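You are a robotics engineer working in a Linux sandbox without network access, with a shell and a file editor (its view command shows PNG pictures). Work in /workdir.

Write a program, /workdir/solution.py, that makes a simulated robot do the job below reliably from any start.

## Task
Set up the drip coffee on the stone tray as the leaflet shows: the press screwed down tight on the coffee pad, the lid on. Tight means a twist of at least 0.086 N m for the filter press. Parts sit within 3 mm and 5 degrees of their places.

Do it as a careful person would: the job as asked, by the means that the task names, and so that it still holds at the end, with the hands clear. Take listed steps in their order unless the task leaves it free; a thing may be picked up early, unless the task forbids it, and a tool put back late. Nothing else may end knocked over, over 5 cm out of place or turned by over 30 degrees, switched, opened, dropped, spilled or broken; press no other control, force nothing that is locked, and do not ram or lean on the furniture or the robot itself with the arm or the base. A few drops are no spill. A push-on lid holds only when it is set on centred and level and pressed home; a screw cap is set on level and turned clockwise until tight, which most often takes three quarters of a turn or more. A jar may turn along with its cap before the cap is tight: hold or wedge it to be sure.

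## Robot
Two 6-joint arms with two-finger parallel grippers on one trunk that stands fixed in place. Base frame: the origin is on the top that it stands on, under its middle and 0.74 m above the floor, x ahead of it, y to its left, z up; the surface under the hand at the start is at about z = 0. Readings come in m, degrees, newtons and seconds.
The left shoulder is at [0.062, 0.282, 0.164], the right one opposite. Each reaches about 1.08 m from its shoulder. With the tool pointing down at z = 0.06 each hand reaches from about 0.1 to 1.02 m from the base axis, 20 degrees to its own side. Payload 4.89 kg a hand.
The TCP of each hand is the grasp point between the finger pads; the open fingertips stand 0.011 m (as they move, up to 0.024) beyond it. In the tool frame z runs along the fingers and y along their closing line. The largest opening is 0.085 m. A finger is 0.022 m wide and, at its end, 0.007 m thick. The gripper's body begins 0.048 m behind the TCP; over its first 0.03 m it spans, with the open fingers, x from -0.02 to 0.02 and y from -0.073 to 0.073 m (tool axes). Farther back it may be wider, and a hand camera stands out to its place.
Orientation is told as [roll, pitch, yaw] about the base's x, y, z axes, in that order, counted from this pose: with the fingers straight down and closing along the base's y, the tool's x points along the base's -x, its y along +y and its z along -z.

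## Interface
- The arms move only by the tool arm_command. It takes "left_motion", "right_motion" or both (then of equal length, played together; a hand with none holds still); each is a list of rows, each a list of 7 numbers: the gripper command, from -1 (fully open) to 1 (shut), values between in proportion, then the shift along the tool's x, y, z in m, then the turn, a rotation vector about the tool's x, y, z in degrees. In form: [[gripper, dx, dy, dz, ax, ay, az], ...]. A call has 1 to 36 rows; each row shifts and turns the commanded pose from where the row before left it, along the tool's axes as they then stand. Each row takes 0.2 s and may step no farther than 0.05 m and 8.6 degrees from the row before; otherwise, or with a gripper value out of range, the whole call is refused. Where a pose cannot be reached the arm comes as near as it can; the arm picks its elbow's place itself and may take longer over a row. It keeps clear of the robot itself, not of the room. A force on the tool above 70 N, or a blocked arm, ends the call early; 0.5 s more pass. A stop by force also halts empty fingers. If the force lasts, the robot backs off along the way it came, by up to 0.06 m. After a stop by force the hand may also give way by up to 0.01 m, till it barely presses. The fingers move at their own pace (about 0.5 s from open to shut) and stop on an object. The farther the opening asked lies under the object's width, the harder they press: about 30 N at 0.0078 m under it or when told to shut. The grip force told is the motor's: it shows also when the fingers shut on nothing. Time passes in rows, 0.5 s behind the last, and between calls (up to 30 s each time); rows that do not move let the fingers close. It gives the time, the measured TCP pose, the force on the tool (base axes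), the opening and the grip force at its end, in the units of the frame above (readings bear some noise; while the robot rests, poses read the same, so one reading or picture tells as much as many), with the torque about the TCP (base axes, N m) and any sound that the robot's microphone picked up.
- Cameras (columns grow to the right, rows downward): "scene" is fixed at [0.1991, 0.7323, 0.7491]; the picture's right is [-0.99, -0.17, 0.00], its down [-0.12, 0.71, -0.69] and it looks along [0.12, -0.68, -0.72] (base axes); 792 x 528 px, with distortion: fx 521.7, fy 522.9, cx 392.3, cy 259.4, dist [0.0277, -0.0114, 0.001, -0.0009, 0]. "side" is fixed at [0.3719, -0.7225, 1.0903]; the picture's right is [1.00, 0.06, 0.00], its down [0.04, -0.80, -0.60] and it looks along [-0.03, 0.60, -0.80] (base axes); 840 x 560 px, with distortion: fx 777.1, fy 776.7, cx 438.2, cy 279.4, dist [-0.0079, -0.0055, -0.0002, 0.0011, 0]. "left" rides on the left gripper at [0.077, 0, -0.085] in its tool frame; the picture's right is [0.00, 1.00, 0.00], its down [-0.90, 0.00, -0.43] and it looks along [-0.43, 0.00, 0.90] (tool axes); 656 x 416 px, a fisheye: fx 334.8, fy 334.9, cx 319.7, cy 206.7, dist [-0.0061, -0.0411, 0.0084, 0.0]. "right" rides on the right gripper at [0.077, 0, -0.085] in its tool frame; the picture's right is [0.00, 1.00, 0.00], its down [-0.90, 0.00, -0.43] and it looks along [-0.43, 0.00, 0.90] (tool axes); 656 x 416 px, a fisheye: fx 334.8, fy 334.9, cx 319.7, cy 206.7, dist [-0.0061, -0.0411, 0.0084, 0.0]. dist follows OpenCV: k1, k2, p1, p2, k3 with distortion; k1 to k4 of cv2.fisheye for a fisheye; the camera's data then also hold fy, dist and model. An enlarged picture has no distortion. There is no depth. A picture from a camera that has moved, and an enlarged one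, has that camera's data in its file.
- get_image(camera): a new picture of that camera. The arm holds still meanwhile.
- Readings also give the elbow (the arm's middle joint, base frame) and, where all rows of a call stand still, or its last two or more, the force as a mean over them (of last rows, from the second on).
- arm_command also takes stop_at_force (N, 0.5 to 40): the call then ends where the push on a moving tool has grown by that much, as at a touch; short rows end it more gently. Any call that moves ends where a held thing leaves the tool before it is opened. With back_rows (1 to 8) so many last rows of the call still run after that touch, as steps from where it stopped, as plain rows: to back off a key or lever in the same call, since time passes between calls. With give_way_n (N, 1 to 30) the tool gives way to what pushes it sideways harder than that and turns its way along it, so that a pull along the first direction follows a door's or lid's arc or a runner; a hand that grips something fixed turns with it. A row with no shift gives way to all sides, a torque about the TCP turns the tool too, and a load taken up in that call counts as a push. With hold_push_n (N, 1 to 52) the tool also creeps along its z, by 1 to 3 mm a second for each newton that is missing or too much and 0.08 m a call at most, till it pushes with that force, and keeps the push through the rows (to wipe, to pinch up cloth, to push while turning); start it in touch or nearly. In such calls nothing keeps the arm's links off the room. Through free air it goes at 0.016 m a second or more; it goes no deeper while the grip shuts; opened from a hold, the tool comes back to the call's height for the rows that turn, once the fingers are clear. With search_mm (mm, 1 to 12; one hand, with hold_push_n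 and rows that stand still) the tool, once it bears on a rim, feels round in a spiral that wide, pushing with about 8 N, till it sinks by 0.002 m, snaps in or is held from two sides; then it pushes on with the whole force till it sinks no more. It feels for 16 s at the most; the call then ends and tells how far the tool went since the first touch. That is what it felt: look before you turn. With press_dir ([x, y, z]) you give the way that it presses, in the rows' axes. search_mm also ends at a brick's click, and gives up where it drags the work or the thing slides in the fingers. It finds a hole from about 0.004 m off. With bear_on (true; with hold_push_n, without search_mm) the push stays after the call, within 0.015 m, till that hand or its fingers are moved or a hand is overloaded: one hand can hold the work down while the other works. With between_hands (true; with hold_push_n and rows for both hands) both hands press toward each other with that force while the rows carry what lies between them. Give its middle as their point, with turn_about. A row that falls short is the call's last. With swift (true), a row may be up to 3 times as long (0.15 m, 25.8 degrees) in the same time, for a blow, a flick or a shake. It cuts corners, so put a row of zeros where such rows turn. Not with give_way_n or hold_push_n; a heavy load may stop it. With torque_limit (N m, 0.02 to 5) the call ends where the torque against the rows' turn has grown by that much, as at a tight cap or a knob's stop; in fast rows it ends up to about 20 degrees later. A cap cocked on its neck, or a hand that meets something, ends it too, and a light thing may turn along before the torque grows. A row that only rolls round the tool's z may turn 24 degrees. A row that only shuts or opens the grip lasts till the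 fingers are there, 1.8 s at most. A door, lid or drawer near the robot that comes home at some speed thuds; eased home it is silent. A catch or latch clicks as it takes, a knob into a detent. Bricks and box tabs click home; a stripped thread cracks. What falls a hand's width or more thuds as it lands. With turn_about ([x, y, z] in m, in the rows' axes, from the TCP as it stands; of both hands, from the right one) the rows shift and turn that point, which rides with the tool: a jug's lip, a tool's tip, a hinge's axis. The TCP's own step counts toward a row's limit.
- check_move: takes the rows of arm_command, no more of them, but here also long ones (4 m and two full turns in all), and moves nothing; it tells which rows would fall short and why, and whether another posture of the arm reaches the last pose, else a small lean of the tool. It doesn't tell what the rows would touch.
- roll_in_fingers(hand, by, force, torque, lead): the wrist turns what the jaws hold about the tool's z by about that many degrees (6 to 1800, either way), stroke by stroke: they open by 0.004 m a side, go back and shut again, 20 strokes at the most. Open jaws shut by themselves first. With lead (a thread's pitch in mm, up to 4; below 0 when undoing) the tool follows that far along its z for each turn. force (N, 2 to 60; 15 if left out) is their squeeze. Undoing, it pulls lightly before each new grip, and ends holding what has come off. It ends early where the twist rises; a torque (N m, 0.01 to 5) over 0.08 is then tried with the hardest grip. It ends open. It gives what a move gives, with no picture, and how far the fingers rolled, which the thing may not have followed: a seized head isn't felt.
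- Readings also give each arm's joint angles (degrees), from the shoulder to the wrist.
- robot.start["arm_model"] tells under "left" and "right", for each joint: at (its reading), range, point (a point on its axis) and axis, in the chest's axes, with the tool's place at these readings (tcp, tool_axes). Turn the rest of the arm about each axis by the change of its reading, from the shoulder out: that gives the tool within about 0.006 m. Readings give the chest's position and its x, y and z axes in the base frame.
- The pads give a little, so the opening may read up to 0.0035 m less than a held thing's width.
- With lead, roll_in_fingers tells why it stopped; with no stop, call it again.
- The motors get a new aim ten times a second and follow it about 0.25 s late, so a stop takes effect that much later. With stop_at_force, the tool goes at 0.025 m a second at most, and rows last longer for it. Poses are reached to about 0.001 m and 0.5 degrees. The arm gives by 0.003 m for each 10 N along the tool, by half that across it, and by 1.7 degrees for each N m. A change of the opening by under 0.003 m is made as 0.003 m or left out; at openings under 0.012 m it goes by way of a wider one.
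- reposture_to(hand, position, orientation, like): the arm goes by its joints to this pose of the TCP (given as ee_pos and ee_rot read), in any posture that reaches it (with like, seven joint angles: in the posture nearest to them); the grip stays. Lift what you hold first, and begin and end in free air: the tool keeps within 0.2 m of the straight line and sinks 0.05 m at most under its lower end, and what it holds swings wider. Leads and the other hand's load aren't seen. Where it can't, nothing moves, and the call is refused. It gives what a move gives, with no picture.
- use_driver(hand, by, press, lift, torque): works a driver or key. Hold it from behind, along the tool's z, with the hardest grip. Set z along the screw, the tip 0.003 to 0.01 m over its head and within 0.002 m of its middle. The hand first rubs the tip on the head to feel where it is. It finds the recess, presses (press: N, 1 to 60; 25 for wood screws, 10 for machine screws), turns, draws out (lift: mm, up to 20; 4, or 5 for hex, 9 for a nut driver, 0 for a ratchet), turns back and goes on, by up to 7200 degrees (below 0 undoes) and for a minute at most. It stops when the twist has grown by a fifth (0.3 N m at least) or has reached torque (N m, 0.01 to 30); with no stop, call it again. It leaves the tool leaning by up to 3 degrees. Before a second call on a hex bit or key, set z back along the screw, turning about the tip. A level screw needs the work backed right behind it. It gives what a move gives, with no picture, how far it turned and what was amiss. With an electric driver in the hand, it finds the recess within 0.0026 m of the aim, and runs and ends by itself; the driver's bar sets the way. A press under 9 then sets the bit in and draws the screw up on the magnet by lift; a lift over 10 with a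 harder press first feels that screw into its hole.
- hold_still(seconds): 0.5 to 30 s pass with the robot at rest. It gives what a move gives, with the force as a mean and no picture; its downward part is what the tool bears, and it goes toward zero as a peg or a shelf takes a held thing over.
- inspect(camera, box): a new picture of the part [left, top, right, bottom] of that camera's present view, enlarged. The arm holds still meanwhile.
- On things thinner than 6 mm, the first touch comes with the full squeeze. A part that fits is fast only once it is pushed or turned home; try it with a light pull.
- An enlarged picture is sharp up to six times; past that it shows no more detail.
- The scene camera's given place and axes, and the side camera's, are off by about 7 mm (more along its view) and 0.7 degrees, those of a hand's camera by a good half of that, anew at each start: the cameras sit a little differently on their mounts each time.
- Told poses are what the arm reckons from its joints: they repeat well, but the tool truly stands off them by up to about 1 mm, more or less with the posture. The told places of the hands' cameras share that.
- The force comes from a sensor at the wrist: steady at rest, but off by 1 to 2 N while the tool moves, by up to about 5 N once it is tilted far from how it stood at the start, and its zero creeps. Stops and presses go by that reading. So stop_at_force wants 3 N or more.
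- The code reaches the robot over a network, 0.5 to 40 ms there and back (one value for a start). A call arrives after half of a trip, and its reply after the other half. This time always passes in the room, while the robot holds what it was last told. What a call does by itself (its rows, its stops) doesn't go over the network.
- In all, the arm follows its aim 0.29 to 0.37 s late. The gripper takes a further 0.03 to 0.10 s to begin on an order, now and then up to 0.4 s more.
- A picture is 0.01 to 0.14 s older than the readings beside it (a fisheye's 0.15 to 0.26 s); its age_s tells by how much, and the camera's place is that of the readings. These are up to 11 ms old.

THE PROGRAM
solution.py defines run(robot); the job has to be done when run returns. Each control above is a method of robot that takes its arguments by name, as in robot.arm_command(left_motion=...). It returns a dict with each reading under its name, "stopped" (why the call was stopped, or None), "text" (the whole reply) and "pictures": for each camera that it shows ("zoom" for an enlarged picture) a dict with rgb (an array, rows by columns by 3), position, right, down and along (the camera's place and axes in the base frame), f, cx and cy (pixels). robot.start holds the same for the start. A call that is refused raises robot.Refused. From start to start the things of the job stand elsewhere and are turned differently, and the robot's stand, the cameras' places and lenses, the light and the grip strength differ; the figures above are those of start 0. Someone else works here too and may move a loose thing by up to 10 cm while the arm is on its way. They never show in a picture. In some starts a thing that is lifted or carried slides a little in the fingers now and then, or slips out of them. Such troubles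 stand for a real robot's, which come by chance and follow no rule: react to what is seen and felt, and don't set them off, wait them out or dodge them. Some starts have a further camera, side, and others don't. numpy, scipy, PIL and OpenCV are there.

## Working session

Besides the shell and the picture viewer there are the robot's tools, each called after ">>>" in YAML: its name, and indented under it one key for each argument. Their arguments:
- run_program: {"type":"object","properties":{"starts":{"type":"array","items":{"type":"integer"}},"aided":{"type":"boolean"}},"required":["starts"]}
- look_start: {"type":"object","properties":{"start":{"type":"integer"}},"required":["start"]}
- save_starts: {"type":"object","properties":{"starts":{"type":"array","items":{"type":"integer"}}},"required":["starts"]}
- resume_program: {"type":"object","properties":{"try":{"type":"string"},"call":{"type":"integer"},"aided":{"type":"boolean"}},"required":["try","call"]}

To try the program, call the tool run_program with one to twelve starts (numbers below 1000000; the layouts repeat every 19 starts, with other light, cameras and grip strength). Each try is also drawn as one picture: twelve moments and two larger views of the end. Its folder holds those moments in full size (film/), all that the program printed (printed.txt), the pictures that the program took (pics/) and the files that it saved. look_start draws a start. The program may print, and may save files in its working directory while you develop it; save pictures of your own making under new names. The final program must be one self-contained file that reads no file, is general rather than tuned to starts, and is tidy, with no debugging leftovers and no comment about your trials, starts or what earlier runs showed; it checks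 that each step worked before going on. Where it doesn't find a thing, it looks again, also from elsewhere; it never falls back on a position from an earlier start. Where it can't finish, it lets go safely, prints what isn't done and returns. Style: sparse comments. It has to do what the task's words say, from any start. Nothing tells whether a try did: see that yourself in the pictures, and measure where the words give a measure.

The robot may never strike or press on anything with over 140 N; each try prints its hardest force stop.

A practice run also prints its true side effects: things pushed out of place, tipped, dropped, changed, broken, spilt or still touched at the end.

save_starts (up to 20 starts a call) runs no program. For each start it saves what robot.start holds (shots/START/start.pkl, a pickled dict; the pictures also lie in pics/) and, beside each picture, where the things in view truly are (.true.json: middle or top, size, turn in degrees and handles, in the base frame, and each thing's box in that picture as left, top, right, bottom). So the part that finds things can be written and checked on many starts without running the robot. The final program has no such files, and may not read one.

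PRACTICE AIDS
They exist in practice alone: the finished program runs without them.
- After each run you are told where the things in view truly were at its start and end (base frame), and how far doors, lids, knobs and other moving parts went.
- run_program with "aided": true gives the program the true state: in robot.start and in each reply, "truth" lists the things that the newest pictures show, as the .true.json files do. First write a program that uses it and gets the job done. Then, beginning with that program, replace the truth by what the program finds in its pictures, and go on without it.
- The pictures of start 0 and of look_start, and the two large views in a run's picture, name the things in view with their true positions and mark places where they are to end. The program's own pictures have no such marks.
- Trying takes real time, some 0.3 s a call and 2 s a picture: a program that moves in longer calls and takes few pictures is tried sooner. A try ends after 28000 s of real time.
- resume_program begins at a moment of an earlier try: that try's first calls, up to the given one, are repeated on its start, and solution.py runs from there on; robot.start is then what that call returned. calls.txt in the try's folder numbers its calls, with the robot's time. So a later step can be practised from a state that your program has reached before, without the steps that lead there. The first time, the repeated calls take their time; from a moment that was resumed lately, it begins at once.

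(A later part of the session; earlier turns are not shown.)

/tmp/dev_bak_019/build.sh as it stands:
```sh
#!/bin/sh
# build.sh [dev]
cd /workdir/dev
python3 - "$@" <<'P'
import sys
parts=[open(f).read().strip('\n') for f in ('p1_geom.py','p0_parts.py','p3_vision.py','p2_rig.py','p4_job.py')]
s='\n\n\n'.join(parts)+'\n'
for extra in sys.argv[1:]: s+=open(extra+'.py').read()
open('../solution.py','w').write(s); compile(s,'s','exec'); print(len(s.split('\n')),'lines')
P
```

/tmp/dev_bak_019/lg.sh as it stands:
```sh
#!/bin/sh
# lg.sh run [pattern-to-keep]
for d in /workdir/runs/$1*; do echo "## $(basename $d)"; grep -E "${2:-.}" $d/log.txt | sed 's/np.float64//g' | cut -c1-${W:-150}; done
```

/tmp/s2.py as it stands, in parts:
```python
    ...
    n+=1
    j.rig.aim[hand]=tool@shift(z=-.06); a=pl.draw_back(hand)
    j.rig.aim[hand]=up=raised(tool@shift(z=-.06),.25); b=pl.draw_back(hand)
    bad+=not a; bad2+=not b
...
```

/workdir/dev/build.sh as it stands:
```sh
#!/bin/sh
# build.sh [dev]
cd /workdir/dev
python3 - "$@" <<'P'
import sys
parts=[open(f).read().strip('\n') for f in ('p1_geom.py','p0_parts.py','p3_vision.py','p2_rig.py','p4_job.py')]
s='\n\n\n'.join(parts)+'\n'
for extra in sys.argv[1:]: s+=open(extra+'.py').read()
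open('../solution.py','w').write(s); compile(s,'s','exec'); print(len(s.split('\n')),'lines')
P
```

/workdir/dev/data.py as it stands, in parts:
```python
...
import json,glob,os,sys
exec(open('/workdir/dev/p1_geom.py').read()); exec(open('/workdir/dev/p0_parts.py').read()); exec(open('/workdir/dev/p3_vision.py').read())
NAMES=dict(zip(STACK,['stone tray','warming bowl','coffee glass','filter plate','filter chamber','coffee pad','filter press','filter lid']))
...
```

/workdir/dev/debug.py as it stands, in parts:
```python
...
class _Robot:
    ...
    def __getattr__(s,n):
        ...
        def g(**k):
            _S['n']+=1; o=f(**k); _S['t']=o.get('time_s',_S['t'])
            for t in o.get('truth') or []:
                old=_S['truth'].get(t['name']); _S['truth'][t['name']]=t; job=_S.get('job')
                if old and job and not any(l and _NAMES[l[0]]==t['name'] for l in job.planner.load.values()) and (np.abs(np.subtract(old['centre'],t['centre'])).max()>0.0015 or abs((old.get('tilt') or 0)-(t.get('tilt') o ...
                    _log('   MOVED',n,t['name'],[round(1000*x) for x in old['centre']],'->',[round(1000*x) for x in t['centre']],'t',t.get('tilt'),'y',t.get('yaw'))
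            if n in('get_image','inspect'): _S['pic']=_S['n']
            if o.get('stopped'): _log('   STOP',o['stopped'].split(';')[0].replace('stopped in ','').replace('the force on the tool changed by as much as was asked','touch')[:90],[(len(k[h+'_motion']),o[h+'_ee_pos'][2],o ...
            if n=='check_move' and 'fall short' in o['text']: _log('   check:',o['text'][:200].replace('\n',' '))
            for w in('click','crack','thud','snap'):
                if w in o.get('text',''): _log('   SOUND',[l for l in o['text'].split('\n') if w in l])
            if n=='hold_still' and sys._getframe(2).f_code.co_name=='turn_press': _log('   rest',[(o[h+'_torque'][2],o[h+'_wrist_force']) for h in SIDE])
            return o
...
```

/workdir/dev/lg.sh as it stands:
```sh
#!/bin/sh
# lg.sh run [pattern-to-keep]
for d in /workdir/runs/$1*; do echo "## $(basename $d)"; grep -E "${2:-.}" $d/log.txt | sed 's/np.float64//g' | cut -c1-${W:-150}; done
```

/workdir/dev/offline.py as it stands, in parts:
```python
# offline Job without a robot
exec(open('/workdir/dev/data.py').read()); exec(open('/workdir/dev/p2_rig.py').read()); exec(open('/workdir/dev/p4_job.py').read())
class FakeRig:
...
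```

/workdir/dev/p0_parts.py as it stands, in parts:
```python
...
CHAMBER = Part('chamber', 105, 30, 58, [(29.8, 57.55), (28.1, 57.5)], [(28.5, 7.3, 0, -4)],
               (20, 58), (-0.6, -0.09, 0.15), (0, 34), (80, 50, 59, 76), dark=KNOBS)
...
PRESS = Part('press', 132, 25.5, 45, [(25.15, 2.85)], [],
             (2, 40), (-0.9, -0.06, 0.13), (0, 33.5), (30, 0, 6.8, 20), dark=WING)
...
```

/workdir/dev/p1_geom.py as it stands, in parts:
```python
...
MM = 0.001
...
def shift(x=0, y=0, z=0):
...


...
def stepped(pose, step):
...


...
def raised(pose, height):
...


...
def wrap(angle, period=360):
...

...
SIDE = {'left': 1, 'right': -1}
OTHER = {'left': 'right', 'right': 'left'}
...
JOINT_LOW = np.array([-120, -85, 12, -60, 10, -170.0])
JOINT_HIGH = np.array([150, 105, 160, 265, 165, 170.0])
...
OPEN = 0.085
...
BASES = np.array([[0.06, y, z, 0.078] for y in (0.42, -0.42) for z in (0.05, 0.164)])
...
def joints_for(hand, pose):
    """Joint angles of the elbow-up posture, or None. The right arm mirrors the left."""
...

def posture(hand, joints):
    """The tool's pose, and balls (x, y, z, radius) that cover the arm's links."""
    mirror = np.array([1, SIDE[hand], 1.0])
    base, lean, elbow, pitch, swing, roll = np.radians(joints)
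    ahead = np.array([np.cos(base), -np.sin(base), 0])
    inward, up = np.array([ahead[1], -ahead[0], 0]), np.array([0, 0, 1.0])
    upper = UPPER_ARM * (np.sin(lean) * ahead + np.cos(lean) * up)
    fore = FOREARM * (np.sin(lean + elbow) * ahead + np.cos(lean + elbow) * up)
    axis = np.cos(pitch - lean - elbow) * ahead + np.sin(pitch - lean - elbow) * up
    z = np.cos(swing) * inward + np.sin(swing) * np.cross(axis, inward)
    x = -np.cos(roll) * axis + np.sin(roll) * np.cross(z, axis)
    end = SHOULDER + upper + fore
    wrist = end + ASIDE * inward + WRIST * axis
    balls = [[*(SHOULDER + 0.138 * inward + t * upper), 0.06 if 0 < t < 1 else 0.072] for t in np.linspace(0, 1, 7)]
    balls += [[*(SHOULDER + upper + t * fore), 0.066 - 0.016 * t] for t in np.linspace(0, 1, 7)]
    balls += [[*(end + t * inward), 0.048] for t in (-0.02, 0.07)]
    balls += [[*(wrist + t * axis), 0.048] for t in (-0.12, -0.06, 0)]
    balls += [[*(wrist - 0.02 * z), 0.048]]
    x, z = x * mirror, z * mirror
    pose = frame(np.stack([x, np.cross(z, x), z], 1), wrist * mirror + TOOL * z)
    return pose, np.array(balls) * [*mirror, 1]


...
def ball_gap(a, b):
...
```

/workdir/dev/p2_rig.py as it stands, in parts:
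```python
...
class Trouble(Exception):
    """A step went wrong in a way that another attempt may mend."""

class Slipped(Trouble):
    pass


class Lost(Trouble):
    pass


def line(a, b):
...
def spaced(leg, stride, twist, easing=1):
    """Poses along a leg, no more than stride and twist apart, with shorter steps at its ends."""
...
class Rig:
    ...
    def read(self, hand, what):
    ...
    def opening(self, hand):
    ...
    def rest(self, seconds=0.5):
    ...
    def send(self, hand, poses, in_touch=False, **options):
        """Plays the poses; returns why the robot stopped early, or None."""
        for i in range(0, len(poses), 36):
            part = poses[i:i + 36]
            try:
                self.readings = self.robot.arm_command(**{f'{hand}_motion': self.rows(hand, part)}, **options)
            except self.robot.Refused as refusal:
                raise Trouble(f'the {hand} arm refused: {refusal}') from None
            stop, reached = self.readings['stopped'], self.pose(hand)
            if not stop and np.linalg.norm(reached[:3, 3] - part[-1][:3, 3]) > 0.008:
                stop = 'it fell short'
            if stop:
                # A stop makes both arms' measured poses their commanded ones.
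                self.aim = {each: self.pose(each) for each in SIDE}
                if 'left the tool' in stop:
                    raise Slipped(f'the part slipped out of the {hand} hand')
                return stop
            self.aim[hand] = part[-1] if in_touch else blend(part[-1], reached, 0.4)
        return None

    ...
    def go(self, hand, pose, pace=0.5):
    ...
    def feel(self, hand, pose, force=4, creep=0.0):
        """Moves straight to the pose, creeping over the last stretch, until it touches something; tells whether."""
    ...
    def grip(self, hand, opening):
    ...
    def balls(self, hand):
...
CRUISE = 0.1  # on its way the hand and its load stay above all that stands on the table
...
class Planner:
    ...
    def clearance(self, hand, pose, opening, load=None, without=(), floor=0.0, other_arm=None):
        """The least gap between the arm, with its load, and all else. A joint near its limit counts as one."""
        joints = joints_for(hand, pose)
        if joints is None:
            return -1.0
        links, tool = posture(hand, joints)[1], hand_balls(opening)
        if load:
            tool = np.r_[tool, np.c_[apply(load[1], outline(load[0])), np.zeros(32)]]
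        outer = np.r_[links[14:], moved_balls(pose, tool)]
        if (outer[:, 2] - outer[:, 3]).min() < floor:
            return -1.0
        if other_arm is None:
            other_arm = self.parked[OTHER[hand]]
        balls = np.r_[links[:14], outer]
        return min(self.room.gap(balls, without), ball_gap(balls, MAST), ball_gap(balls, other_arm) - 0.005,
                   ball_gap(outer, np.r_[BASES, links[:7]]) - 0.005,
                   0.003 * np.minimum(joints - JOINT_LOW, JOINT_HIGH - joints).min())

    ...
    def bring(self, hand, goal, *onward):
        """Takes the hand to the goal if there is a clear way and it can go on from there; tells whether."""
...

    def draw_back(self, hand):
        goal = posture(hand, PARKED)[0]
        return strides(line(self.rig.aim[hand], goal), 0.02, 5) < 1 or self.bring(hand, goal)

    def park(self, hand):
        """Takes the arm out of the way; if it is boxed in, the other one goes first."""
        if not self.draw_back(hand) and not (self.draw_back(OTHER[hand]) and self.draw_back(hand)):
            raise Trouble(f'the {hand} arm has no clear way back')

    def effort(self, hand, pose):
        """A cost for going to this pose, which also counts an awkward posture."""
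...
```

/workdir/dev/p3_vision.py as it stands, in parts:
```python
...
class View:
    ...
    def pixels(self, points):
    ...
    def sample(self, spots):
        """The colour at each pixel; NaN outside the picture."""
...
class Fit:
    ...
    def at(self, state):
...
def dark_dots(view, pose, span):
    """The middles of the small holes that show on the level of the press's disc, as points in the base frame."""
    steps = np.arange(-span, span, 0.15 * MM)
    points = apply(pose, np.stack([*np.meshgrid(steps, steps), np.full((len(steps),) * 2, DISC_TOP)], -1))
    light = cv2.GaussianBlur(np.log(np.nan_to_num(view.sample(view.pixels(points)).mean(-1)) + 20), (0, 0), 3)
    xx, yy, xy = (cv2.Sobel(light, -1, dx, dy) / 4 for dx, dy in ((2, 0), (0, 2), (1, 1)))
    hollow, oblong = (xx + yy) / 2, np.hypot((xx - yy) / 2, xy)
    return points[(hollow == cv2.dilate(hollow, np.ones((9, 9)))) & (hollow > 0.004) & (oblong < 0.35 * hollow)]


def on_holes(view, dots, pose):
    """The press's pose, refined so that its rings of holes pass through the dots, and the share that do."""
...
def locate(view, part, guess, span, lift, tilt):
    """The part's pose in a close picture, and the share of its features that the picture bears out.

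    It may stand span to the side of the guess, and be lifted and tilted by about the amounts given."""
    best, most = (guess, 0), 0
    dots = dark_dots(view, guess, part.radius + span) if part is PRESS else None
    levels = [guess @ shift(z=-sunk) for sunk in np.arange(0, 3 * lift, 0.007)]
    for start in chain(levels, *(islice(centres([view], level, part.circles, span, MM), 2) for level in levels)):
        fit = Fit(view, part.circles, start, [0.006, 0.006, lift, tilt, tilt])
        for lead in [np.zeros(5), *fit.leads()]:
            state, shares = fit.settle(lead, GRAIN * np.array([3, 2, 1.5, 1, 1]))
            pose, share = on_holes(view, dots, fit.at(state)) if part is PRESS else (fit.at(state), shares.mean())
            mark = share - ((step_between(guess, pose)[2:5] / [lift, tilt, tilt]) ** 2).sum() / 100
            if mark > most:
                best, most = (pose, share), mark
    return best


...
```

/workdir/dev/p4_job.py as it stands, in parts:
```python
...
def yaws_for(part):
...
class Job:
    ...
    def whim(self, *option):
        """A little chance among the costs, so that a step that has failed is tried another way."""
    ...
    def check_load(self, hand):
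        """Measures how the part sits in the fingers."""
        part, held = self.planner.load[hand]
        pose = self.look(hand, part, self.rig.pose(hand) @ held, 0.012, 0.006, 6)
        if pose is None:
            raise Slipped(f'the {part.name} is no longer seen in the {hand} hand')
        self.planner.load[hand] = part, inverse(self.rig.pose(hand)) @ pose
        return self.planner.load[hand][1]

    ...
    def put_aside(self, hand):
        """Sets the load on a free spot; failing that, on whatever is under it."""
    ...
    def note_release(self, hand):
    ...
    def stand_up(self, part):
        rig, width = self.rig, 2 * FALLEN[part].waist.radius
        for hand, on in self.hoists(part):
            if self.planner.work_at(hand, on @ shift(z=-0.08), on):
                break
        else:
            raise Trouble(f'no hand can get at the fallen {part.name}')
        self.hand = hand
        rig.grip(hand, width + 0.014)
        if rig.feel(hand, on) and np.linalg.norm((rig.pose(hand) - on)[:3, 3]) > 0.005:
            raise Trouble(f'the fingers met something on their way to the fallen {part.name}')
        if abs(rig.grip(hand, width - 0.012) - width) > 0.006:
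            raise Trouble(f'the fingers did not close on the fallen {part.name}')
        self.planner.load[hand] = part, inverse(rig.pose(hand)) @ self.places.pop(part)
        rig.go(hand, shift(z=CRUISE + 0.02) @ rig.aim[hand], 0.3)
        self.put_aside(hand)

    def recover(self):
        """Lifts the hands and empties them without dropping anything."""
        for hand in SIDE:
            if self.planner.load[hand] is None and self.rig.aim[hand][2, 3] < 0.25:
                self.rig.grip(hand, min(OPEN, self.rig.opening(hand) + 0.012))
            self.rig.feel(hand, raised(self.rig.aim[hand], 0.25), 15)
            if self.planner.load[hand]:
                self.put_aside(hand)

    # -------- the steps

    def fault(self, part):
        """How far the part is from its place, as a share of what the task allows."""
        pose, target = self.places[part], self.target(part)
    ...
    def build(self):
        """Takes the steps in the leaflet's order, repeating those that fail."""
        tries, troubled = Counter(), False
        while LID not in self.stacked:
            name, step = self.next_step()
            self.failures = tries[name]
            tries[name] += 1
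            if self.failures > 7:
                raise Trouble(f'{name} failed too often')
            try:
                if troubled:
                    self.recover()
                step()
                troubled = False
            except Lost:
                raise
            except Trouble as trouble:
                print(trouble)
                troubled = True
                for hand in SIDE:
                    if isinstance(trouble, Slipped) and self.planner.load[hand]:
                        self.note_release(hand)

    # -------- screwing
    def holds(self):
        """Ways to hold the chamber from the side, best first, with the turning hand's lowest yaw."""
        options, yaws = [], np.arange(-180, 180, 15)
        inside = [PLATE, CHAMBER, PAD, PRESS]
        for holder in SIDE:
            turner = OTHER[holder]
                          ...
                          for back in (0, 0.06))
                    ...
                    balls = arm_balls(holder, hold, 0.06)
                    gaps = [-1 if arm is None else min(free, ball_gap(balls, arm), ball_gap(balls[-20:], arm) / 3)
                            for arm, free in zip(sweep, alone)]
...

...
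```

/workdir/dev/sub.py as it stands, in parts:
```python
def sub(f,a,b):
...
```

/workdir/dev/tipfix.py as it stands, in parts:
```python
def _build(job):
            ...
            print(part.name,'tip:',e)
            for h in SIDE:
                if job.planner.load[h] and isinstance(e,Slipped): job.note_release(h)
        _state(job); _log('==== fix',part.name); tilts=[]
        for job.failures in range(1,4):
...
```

```bash
cd /workdir && cat dev/sub.py && cat > /tmp/ed.py <<'E'
exec(open('/workdir/dev/sub.py').read())
V,R,J='/workdir/dev/p3_vision.py','/workdir/dev/p2_rig.py','/workdir/dev/p4_job.py'
sub(V,"""    light = cv2.GaussianBlur(np.log(np.nan_to_num(view.sample(view.pixels(points)).mean(-1)) + 20), (0, 0), 3)
""","""    grey = np.nan_to_num(view.sample(view.pixels(points)).mean(-1))
    # The second term brings out holes that glare has nearly washed out.
    light = cv2.GaussianBlur(np.log(grey + 20) - 0.35 * np.log(262 - grey), (0, 0), 3)
""")
sub(V,"(hollow > 0.004)","(hollow > 0.005)")
sub(V,"""            pose, share = on_holes(view, dots, fit.at(state)) if part is PRESS else (fit.at(state), shares.mean())
""","""            pose, share = fit.at(state), shares.mean()
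            if part is PRESS:
                pose, holes = on_holes(view, dots, pose)
                share = np.sqrt(holes * max(holes, share))
""")
sub(R,'''class Slipped(Trouble):
    pass


class Lost(Trouble):
    pass
''','''class Lost(Trouble):
    """A part is nowhere to be seen."""
''')
sub(R,"raise Slipped(f'the part slipped","raise Trouble(f'the part slipped")
sub(R,'''    def park(self, hand):
        """Takes the arm out of the way; if it is boxed in, the other one goes first."""
        if not self.draw_back(hand) and not (self.draw_back(OTHER[hand]) and self.draw_back(hand)):
            raise Trouble(f'the {hand} arm has no clear way back')
''','''    def edge_away(self, hand):
        """Moves the hand a little, to a pose that is higher, more upright and has more room."""
        def merit(pose):
            return 3 * min(self.clearance(hand, pose, OPEN), 0.05) + min(pose[2, 3], 0.3) - 0.1 * pose[2, 2]

        steps = np.random.default_rng(0).uniform(-1, 1, (200, 6)) * np.repeat([0.055, 22], 3)
        poses = sorted((stepped(self.rig.aim[hand], step) for step in steps), key=merit, reverse=True)
        return any(self.bring(hand, pose) for pose in poses[:20])

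    def park(self, hand):
        """Takes the arm out of the way; if it is boxed in, the other one goes first."""
        for _ in range(8):
            if self.draw_back(hand) or self.draw_back(OTHER[hand]) and self.draw_back(hand):
                return
            if not self.edge_away(hand):
                break
        raise Trouble(f'the {hand} arm has no clear way back')
''')
sub(J,"raise Slipped(f'the {part.name} is no longer seen in the {hand} hand')","raise Trouble(f'the {part.name} is not seen in the {hand} hand')")
sub(J,'''                troubled = True
                for hand in SIDE:
                    if isinstance(trouble, Slipped) and self.planner.load[hand]:
                        self.note_release(hand)
''','''                troubled = True
''')
sub(J,'''        """Lifts the hands and empties them without dropping anything."""
        for hand in SIDE:
            if self.planner.load[hand] is None and self.rig.aim[hand][2, 3] < 0.25:
                self.rig.grip(hand, min(OPEN, self.rig.opening(hand) + 0.012))
            self.rig.feel(hand, raised(self.rig.aim[hand], 0.25), 15)
            if self.planner.load[hand]:
                self.put_aside(hand)
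''','''        """Lifts the hands and empties them without dropping anything."""
        rig, load = self.rig, self.planner.load
        rig.rest(1)
        for hand in SIDE:
            if load[hand] and rig.opening(hand) < rig.jaws[hand] + 1.5 * MM:
                self.note_release(hand)
            if not load[hand] and rig.aim[hand][2, 3] < 0.25:
                rig.grip(hand, min(OPEN, rig.opening(hand) + 0.012))
            self.planner.rise(hand, 0.25)
            if load[hand]:
                self.put_aside(hand)
''')
sub(R,'''    def draw_back(self, hand):
''','''    def rise(self, hand, height):
        """Lifts the hand straight toward the height, as far as the arm follows with ease."""
        start = self.rig.aim[hand]
        for pose in spaced(line(raised(start, height), start), 0.01, 5):
            if slack(joints_for(hand, pose)) > 3:
                self.rig.feel(hand, pose, 15)
                return

    def draw_back(self, hand):
''')
sub(R,'''                   ball_gap(outer, np.r_[BASES, links[:7]]) - 0.005,
                   0.003 * np.minimum(joints - JOINT_LOW, JOINT_HIGH - joints).min())''','''                   ball_gap(outer, np.r_[BASES, links[:7]]) - 0.005, 0.003 * slack(joints))''')
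sub('/workdir/dev/p1_geom.py','''def posture(hand, joints):''','''def slack(joints):
    """How far the nearest joint is from its limit."""
    return -90 if joints is None else np.minimum(joints - JOINT_LOW, JOINT_HIGH - joints).min()


def posture(hand, joints):''')
sub(J,"        rig.go(hand, shift(z=CRUISE + 0.02) @ rig.aim[hand], 0.3)\n        self.put_aside(hand)","        self.planner.rise(hand, rig.aim[hand][2, 3] + CRUISE + 0.03)\n        self.put_aside(hand)")
sub(J,"ball_gap(balls[-20:], arm) / 3)","ball_gap(balls[-20:], arm) - 0.028)")
E
python3 /tmp/ed.py; grep -n "slack" dev/p*.py | grep -v "^dev/p3"
```

```text
def sub(f,a,b):
    f='/workdir/dev/'+f; s=open(f).read(); assert s.count(a)==1,(f,s.count(a),a); open(f,'w').write(s.replace(a,b))
def between(f,a,b,new):
    f='/workdir/dev/'+f; s=open(f).read(); i=s.index(a); k=s.index(b,i) if b else len(s); open(f,'w').write(s[:i]+new+s[k:])
dev/p4_job.py:568:        for slack in np.minimum(2, np.arange(4) / 3 + 1 + self.failures / 2):
dev/p4_job.py:574:            if apart(chamber, axis) < 1.3 * MM * slack and abs(wrap(yaw_of(tray) - yaw_of(chamber), 180)) < 2 * slack:Traceback (most recent call last):
  File "/tmp/ed.py", line 3, in <module>
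    sub(V,"""    light = cv2.GaussianBlur(np.log(np.nan_to_num(view.sample(view.pixels(points)).mean(-1)) + 20), (0, 0), 3)
    ~~~^^^^^^^^^^^^^^^^^^^^^^^^^^^^^^^^^^^^^^^^^^^^^^^^^^^^^^^^^^^^^^^^^^^^^^^^^^^^^^^^^^^^^^^^^^^^^^^^^^^^^^^^^^^^^^^^^^^^
    ""","""    grey = np.nan_to_num(view.sample(view.pixels(points)).mean(-1))
    ^^^^^^^^^^^^^^^^^^^^^^^^^^^^^^^^^^^^^^^^^^^^^^^^^^^^^^^^^^^^^^^^^^^^^^^^^^
        # The second term brings out holes that glare has nearly washed out.
        ^^^^^^^^^^^^^^^^^^^^^^^^^^^^^^^^^^^^^^^^^^^^^^^^^^^^^^^^^^^^^^^^^^^^
        light = cv2.GaussianBlur(np.log(grey + 20) - 0.35 * np.log(262 - grey), (0, 0), 3)
        ^^^^^^^^^^^^^^^^^^^^^^^^^^^^^^^^^^^^^^^^^^^^^^^^^^^^^^^^^^^^^^^^^^^^^^^^^^^^^^^^^^
    """)
    ^^^^
  File "<string>", line 2, in sub
FileNotFoundError: [Errno 2] No such file or directory: '/workdir/dev//workdir/dev/p3_vision.py'
```

```bash
cd /workdir && sed -i "s#'/workdir/dev/p3_vision.py','/workdir/dev/p2_rig.py','/workdir/dev/p4_job.py'#'p3_vision.py','p2_rig.py','p4_job.py'#; s#'/workdir/dev/p1_geom.py'#'p1_geom.py'#; s/slack(joints/leeway(joints/g" /tmp/ed.py && cat >> /tmp/ed.py <<'E'
sub(J,'''def yaws_for(part):
    return (0, 180) if len(part.dark) else range(0, 360, 15)
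''','''def yaws_for(part):
    """How the hand may be turned against the part: the knobs and the wing narrow the choice."""
    if part is CHAMBER:
        return [end + aside for end in (0, 180) for aside in range(-40, 41, 20)]
    return (0, 180) if part is PRESS else range(0, 360, 15)
''')
sub(J,"for yaw in yaws_for(part) if part is CHAMBER else range(0, 360, 20):","for yaw in range(0, 360, 180 if part is CHAMBER else 20):")
sub(J,'''                        effort = self.planner.effort(hand, above) + self.whim(hand, side, lean, yaw)
''','''                        effort = self.planner.effort(hand, above) + self.whim(hand, side, lean, yaw)
                        effort += abs(wrap(yaw, 180)) / 10 if part is CHAMBER else 0
''')
E
python3 /tmp/ed.py; sed -i 's/a=pl.draw_back(hand)/a=tr(lambda:pl.park(hand))/; s/b=pl.draw_back(hand)/b=tr(lambda:pl.park(hand))/; s/j.rig.aim\[hand\]=up=raised(tool@shift(z=-.06),.25);/j.rig.aim[hand]=tool; j.rig.feel=lambda h,p,f:j.rig.aim.__setitem__(h,p); pl.rise(hand,.25); up=j.rig.aim[hand];/; s/n<150/n<400/' /tmp/s2.py; sed -i '2a def tr(f):\n    try: f(); return True\n    except Trouble: return False' /tmp/s2.py; python3 /tmp/s2.py; grep -n Slipped dev/*.py
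```

```text
400 0 0 69.56762051582336
dev/tipfix.py:10:                if job.planner.load[h] and isinstance(e,Slipped): job.note_release(h)
dev/tipfix.py:19:                    if job.planner.load[h] and isinstance(e,Slipped): job.note_release(h)
```

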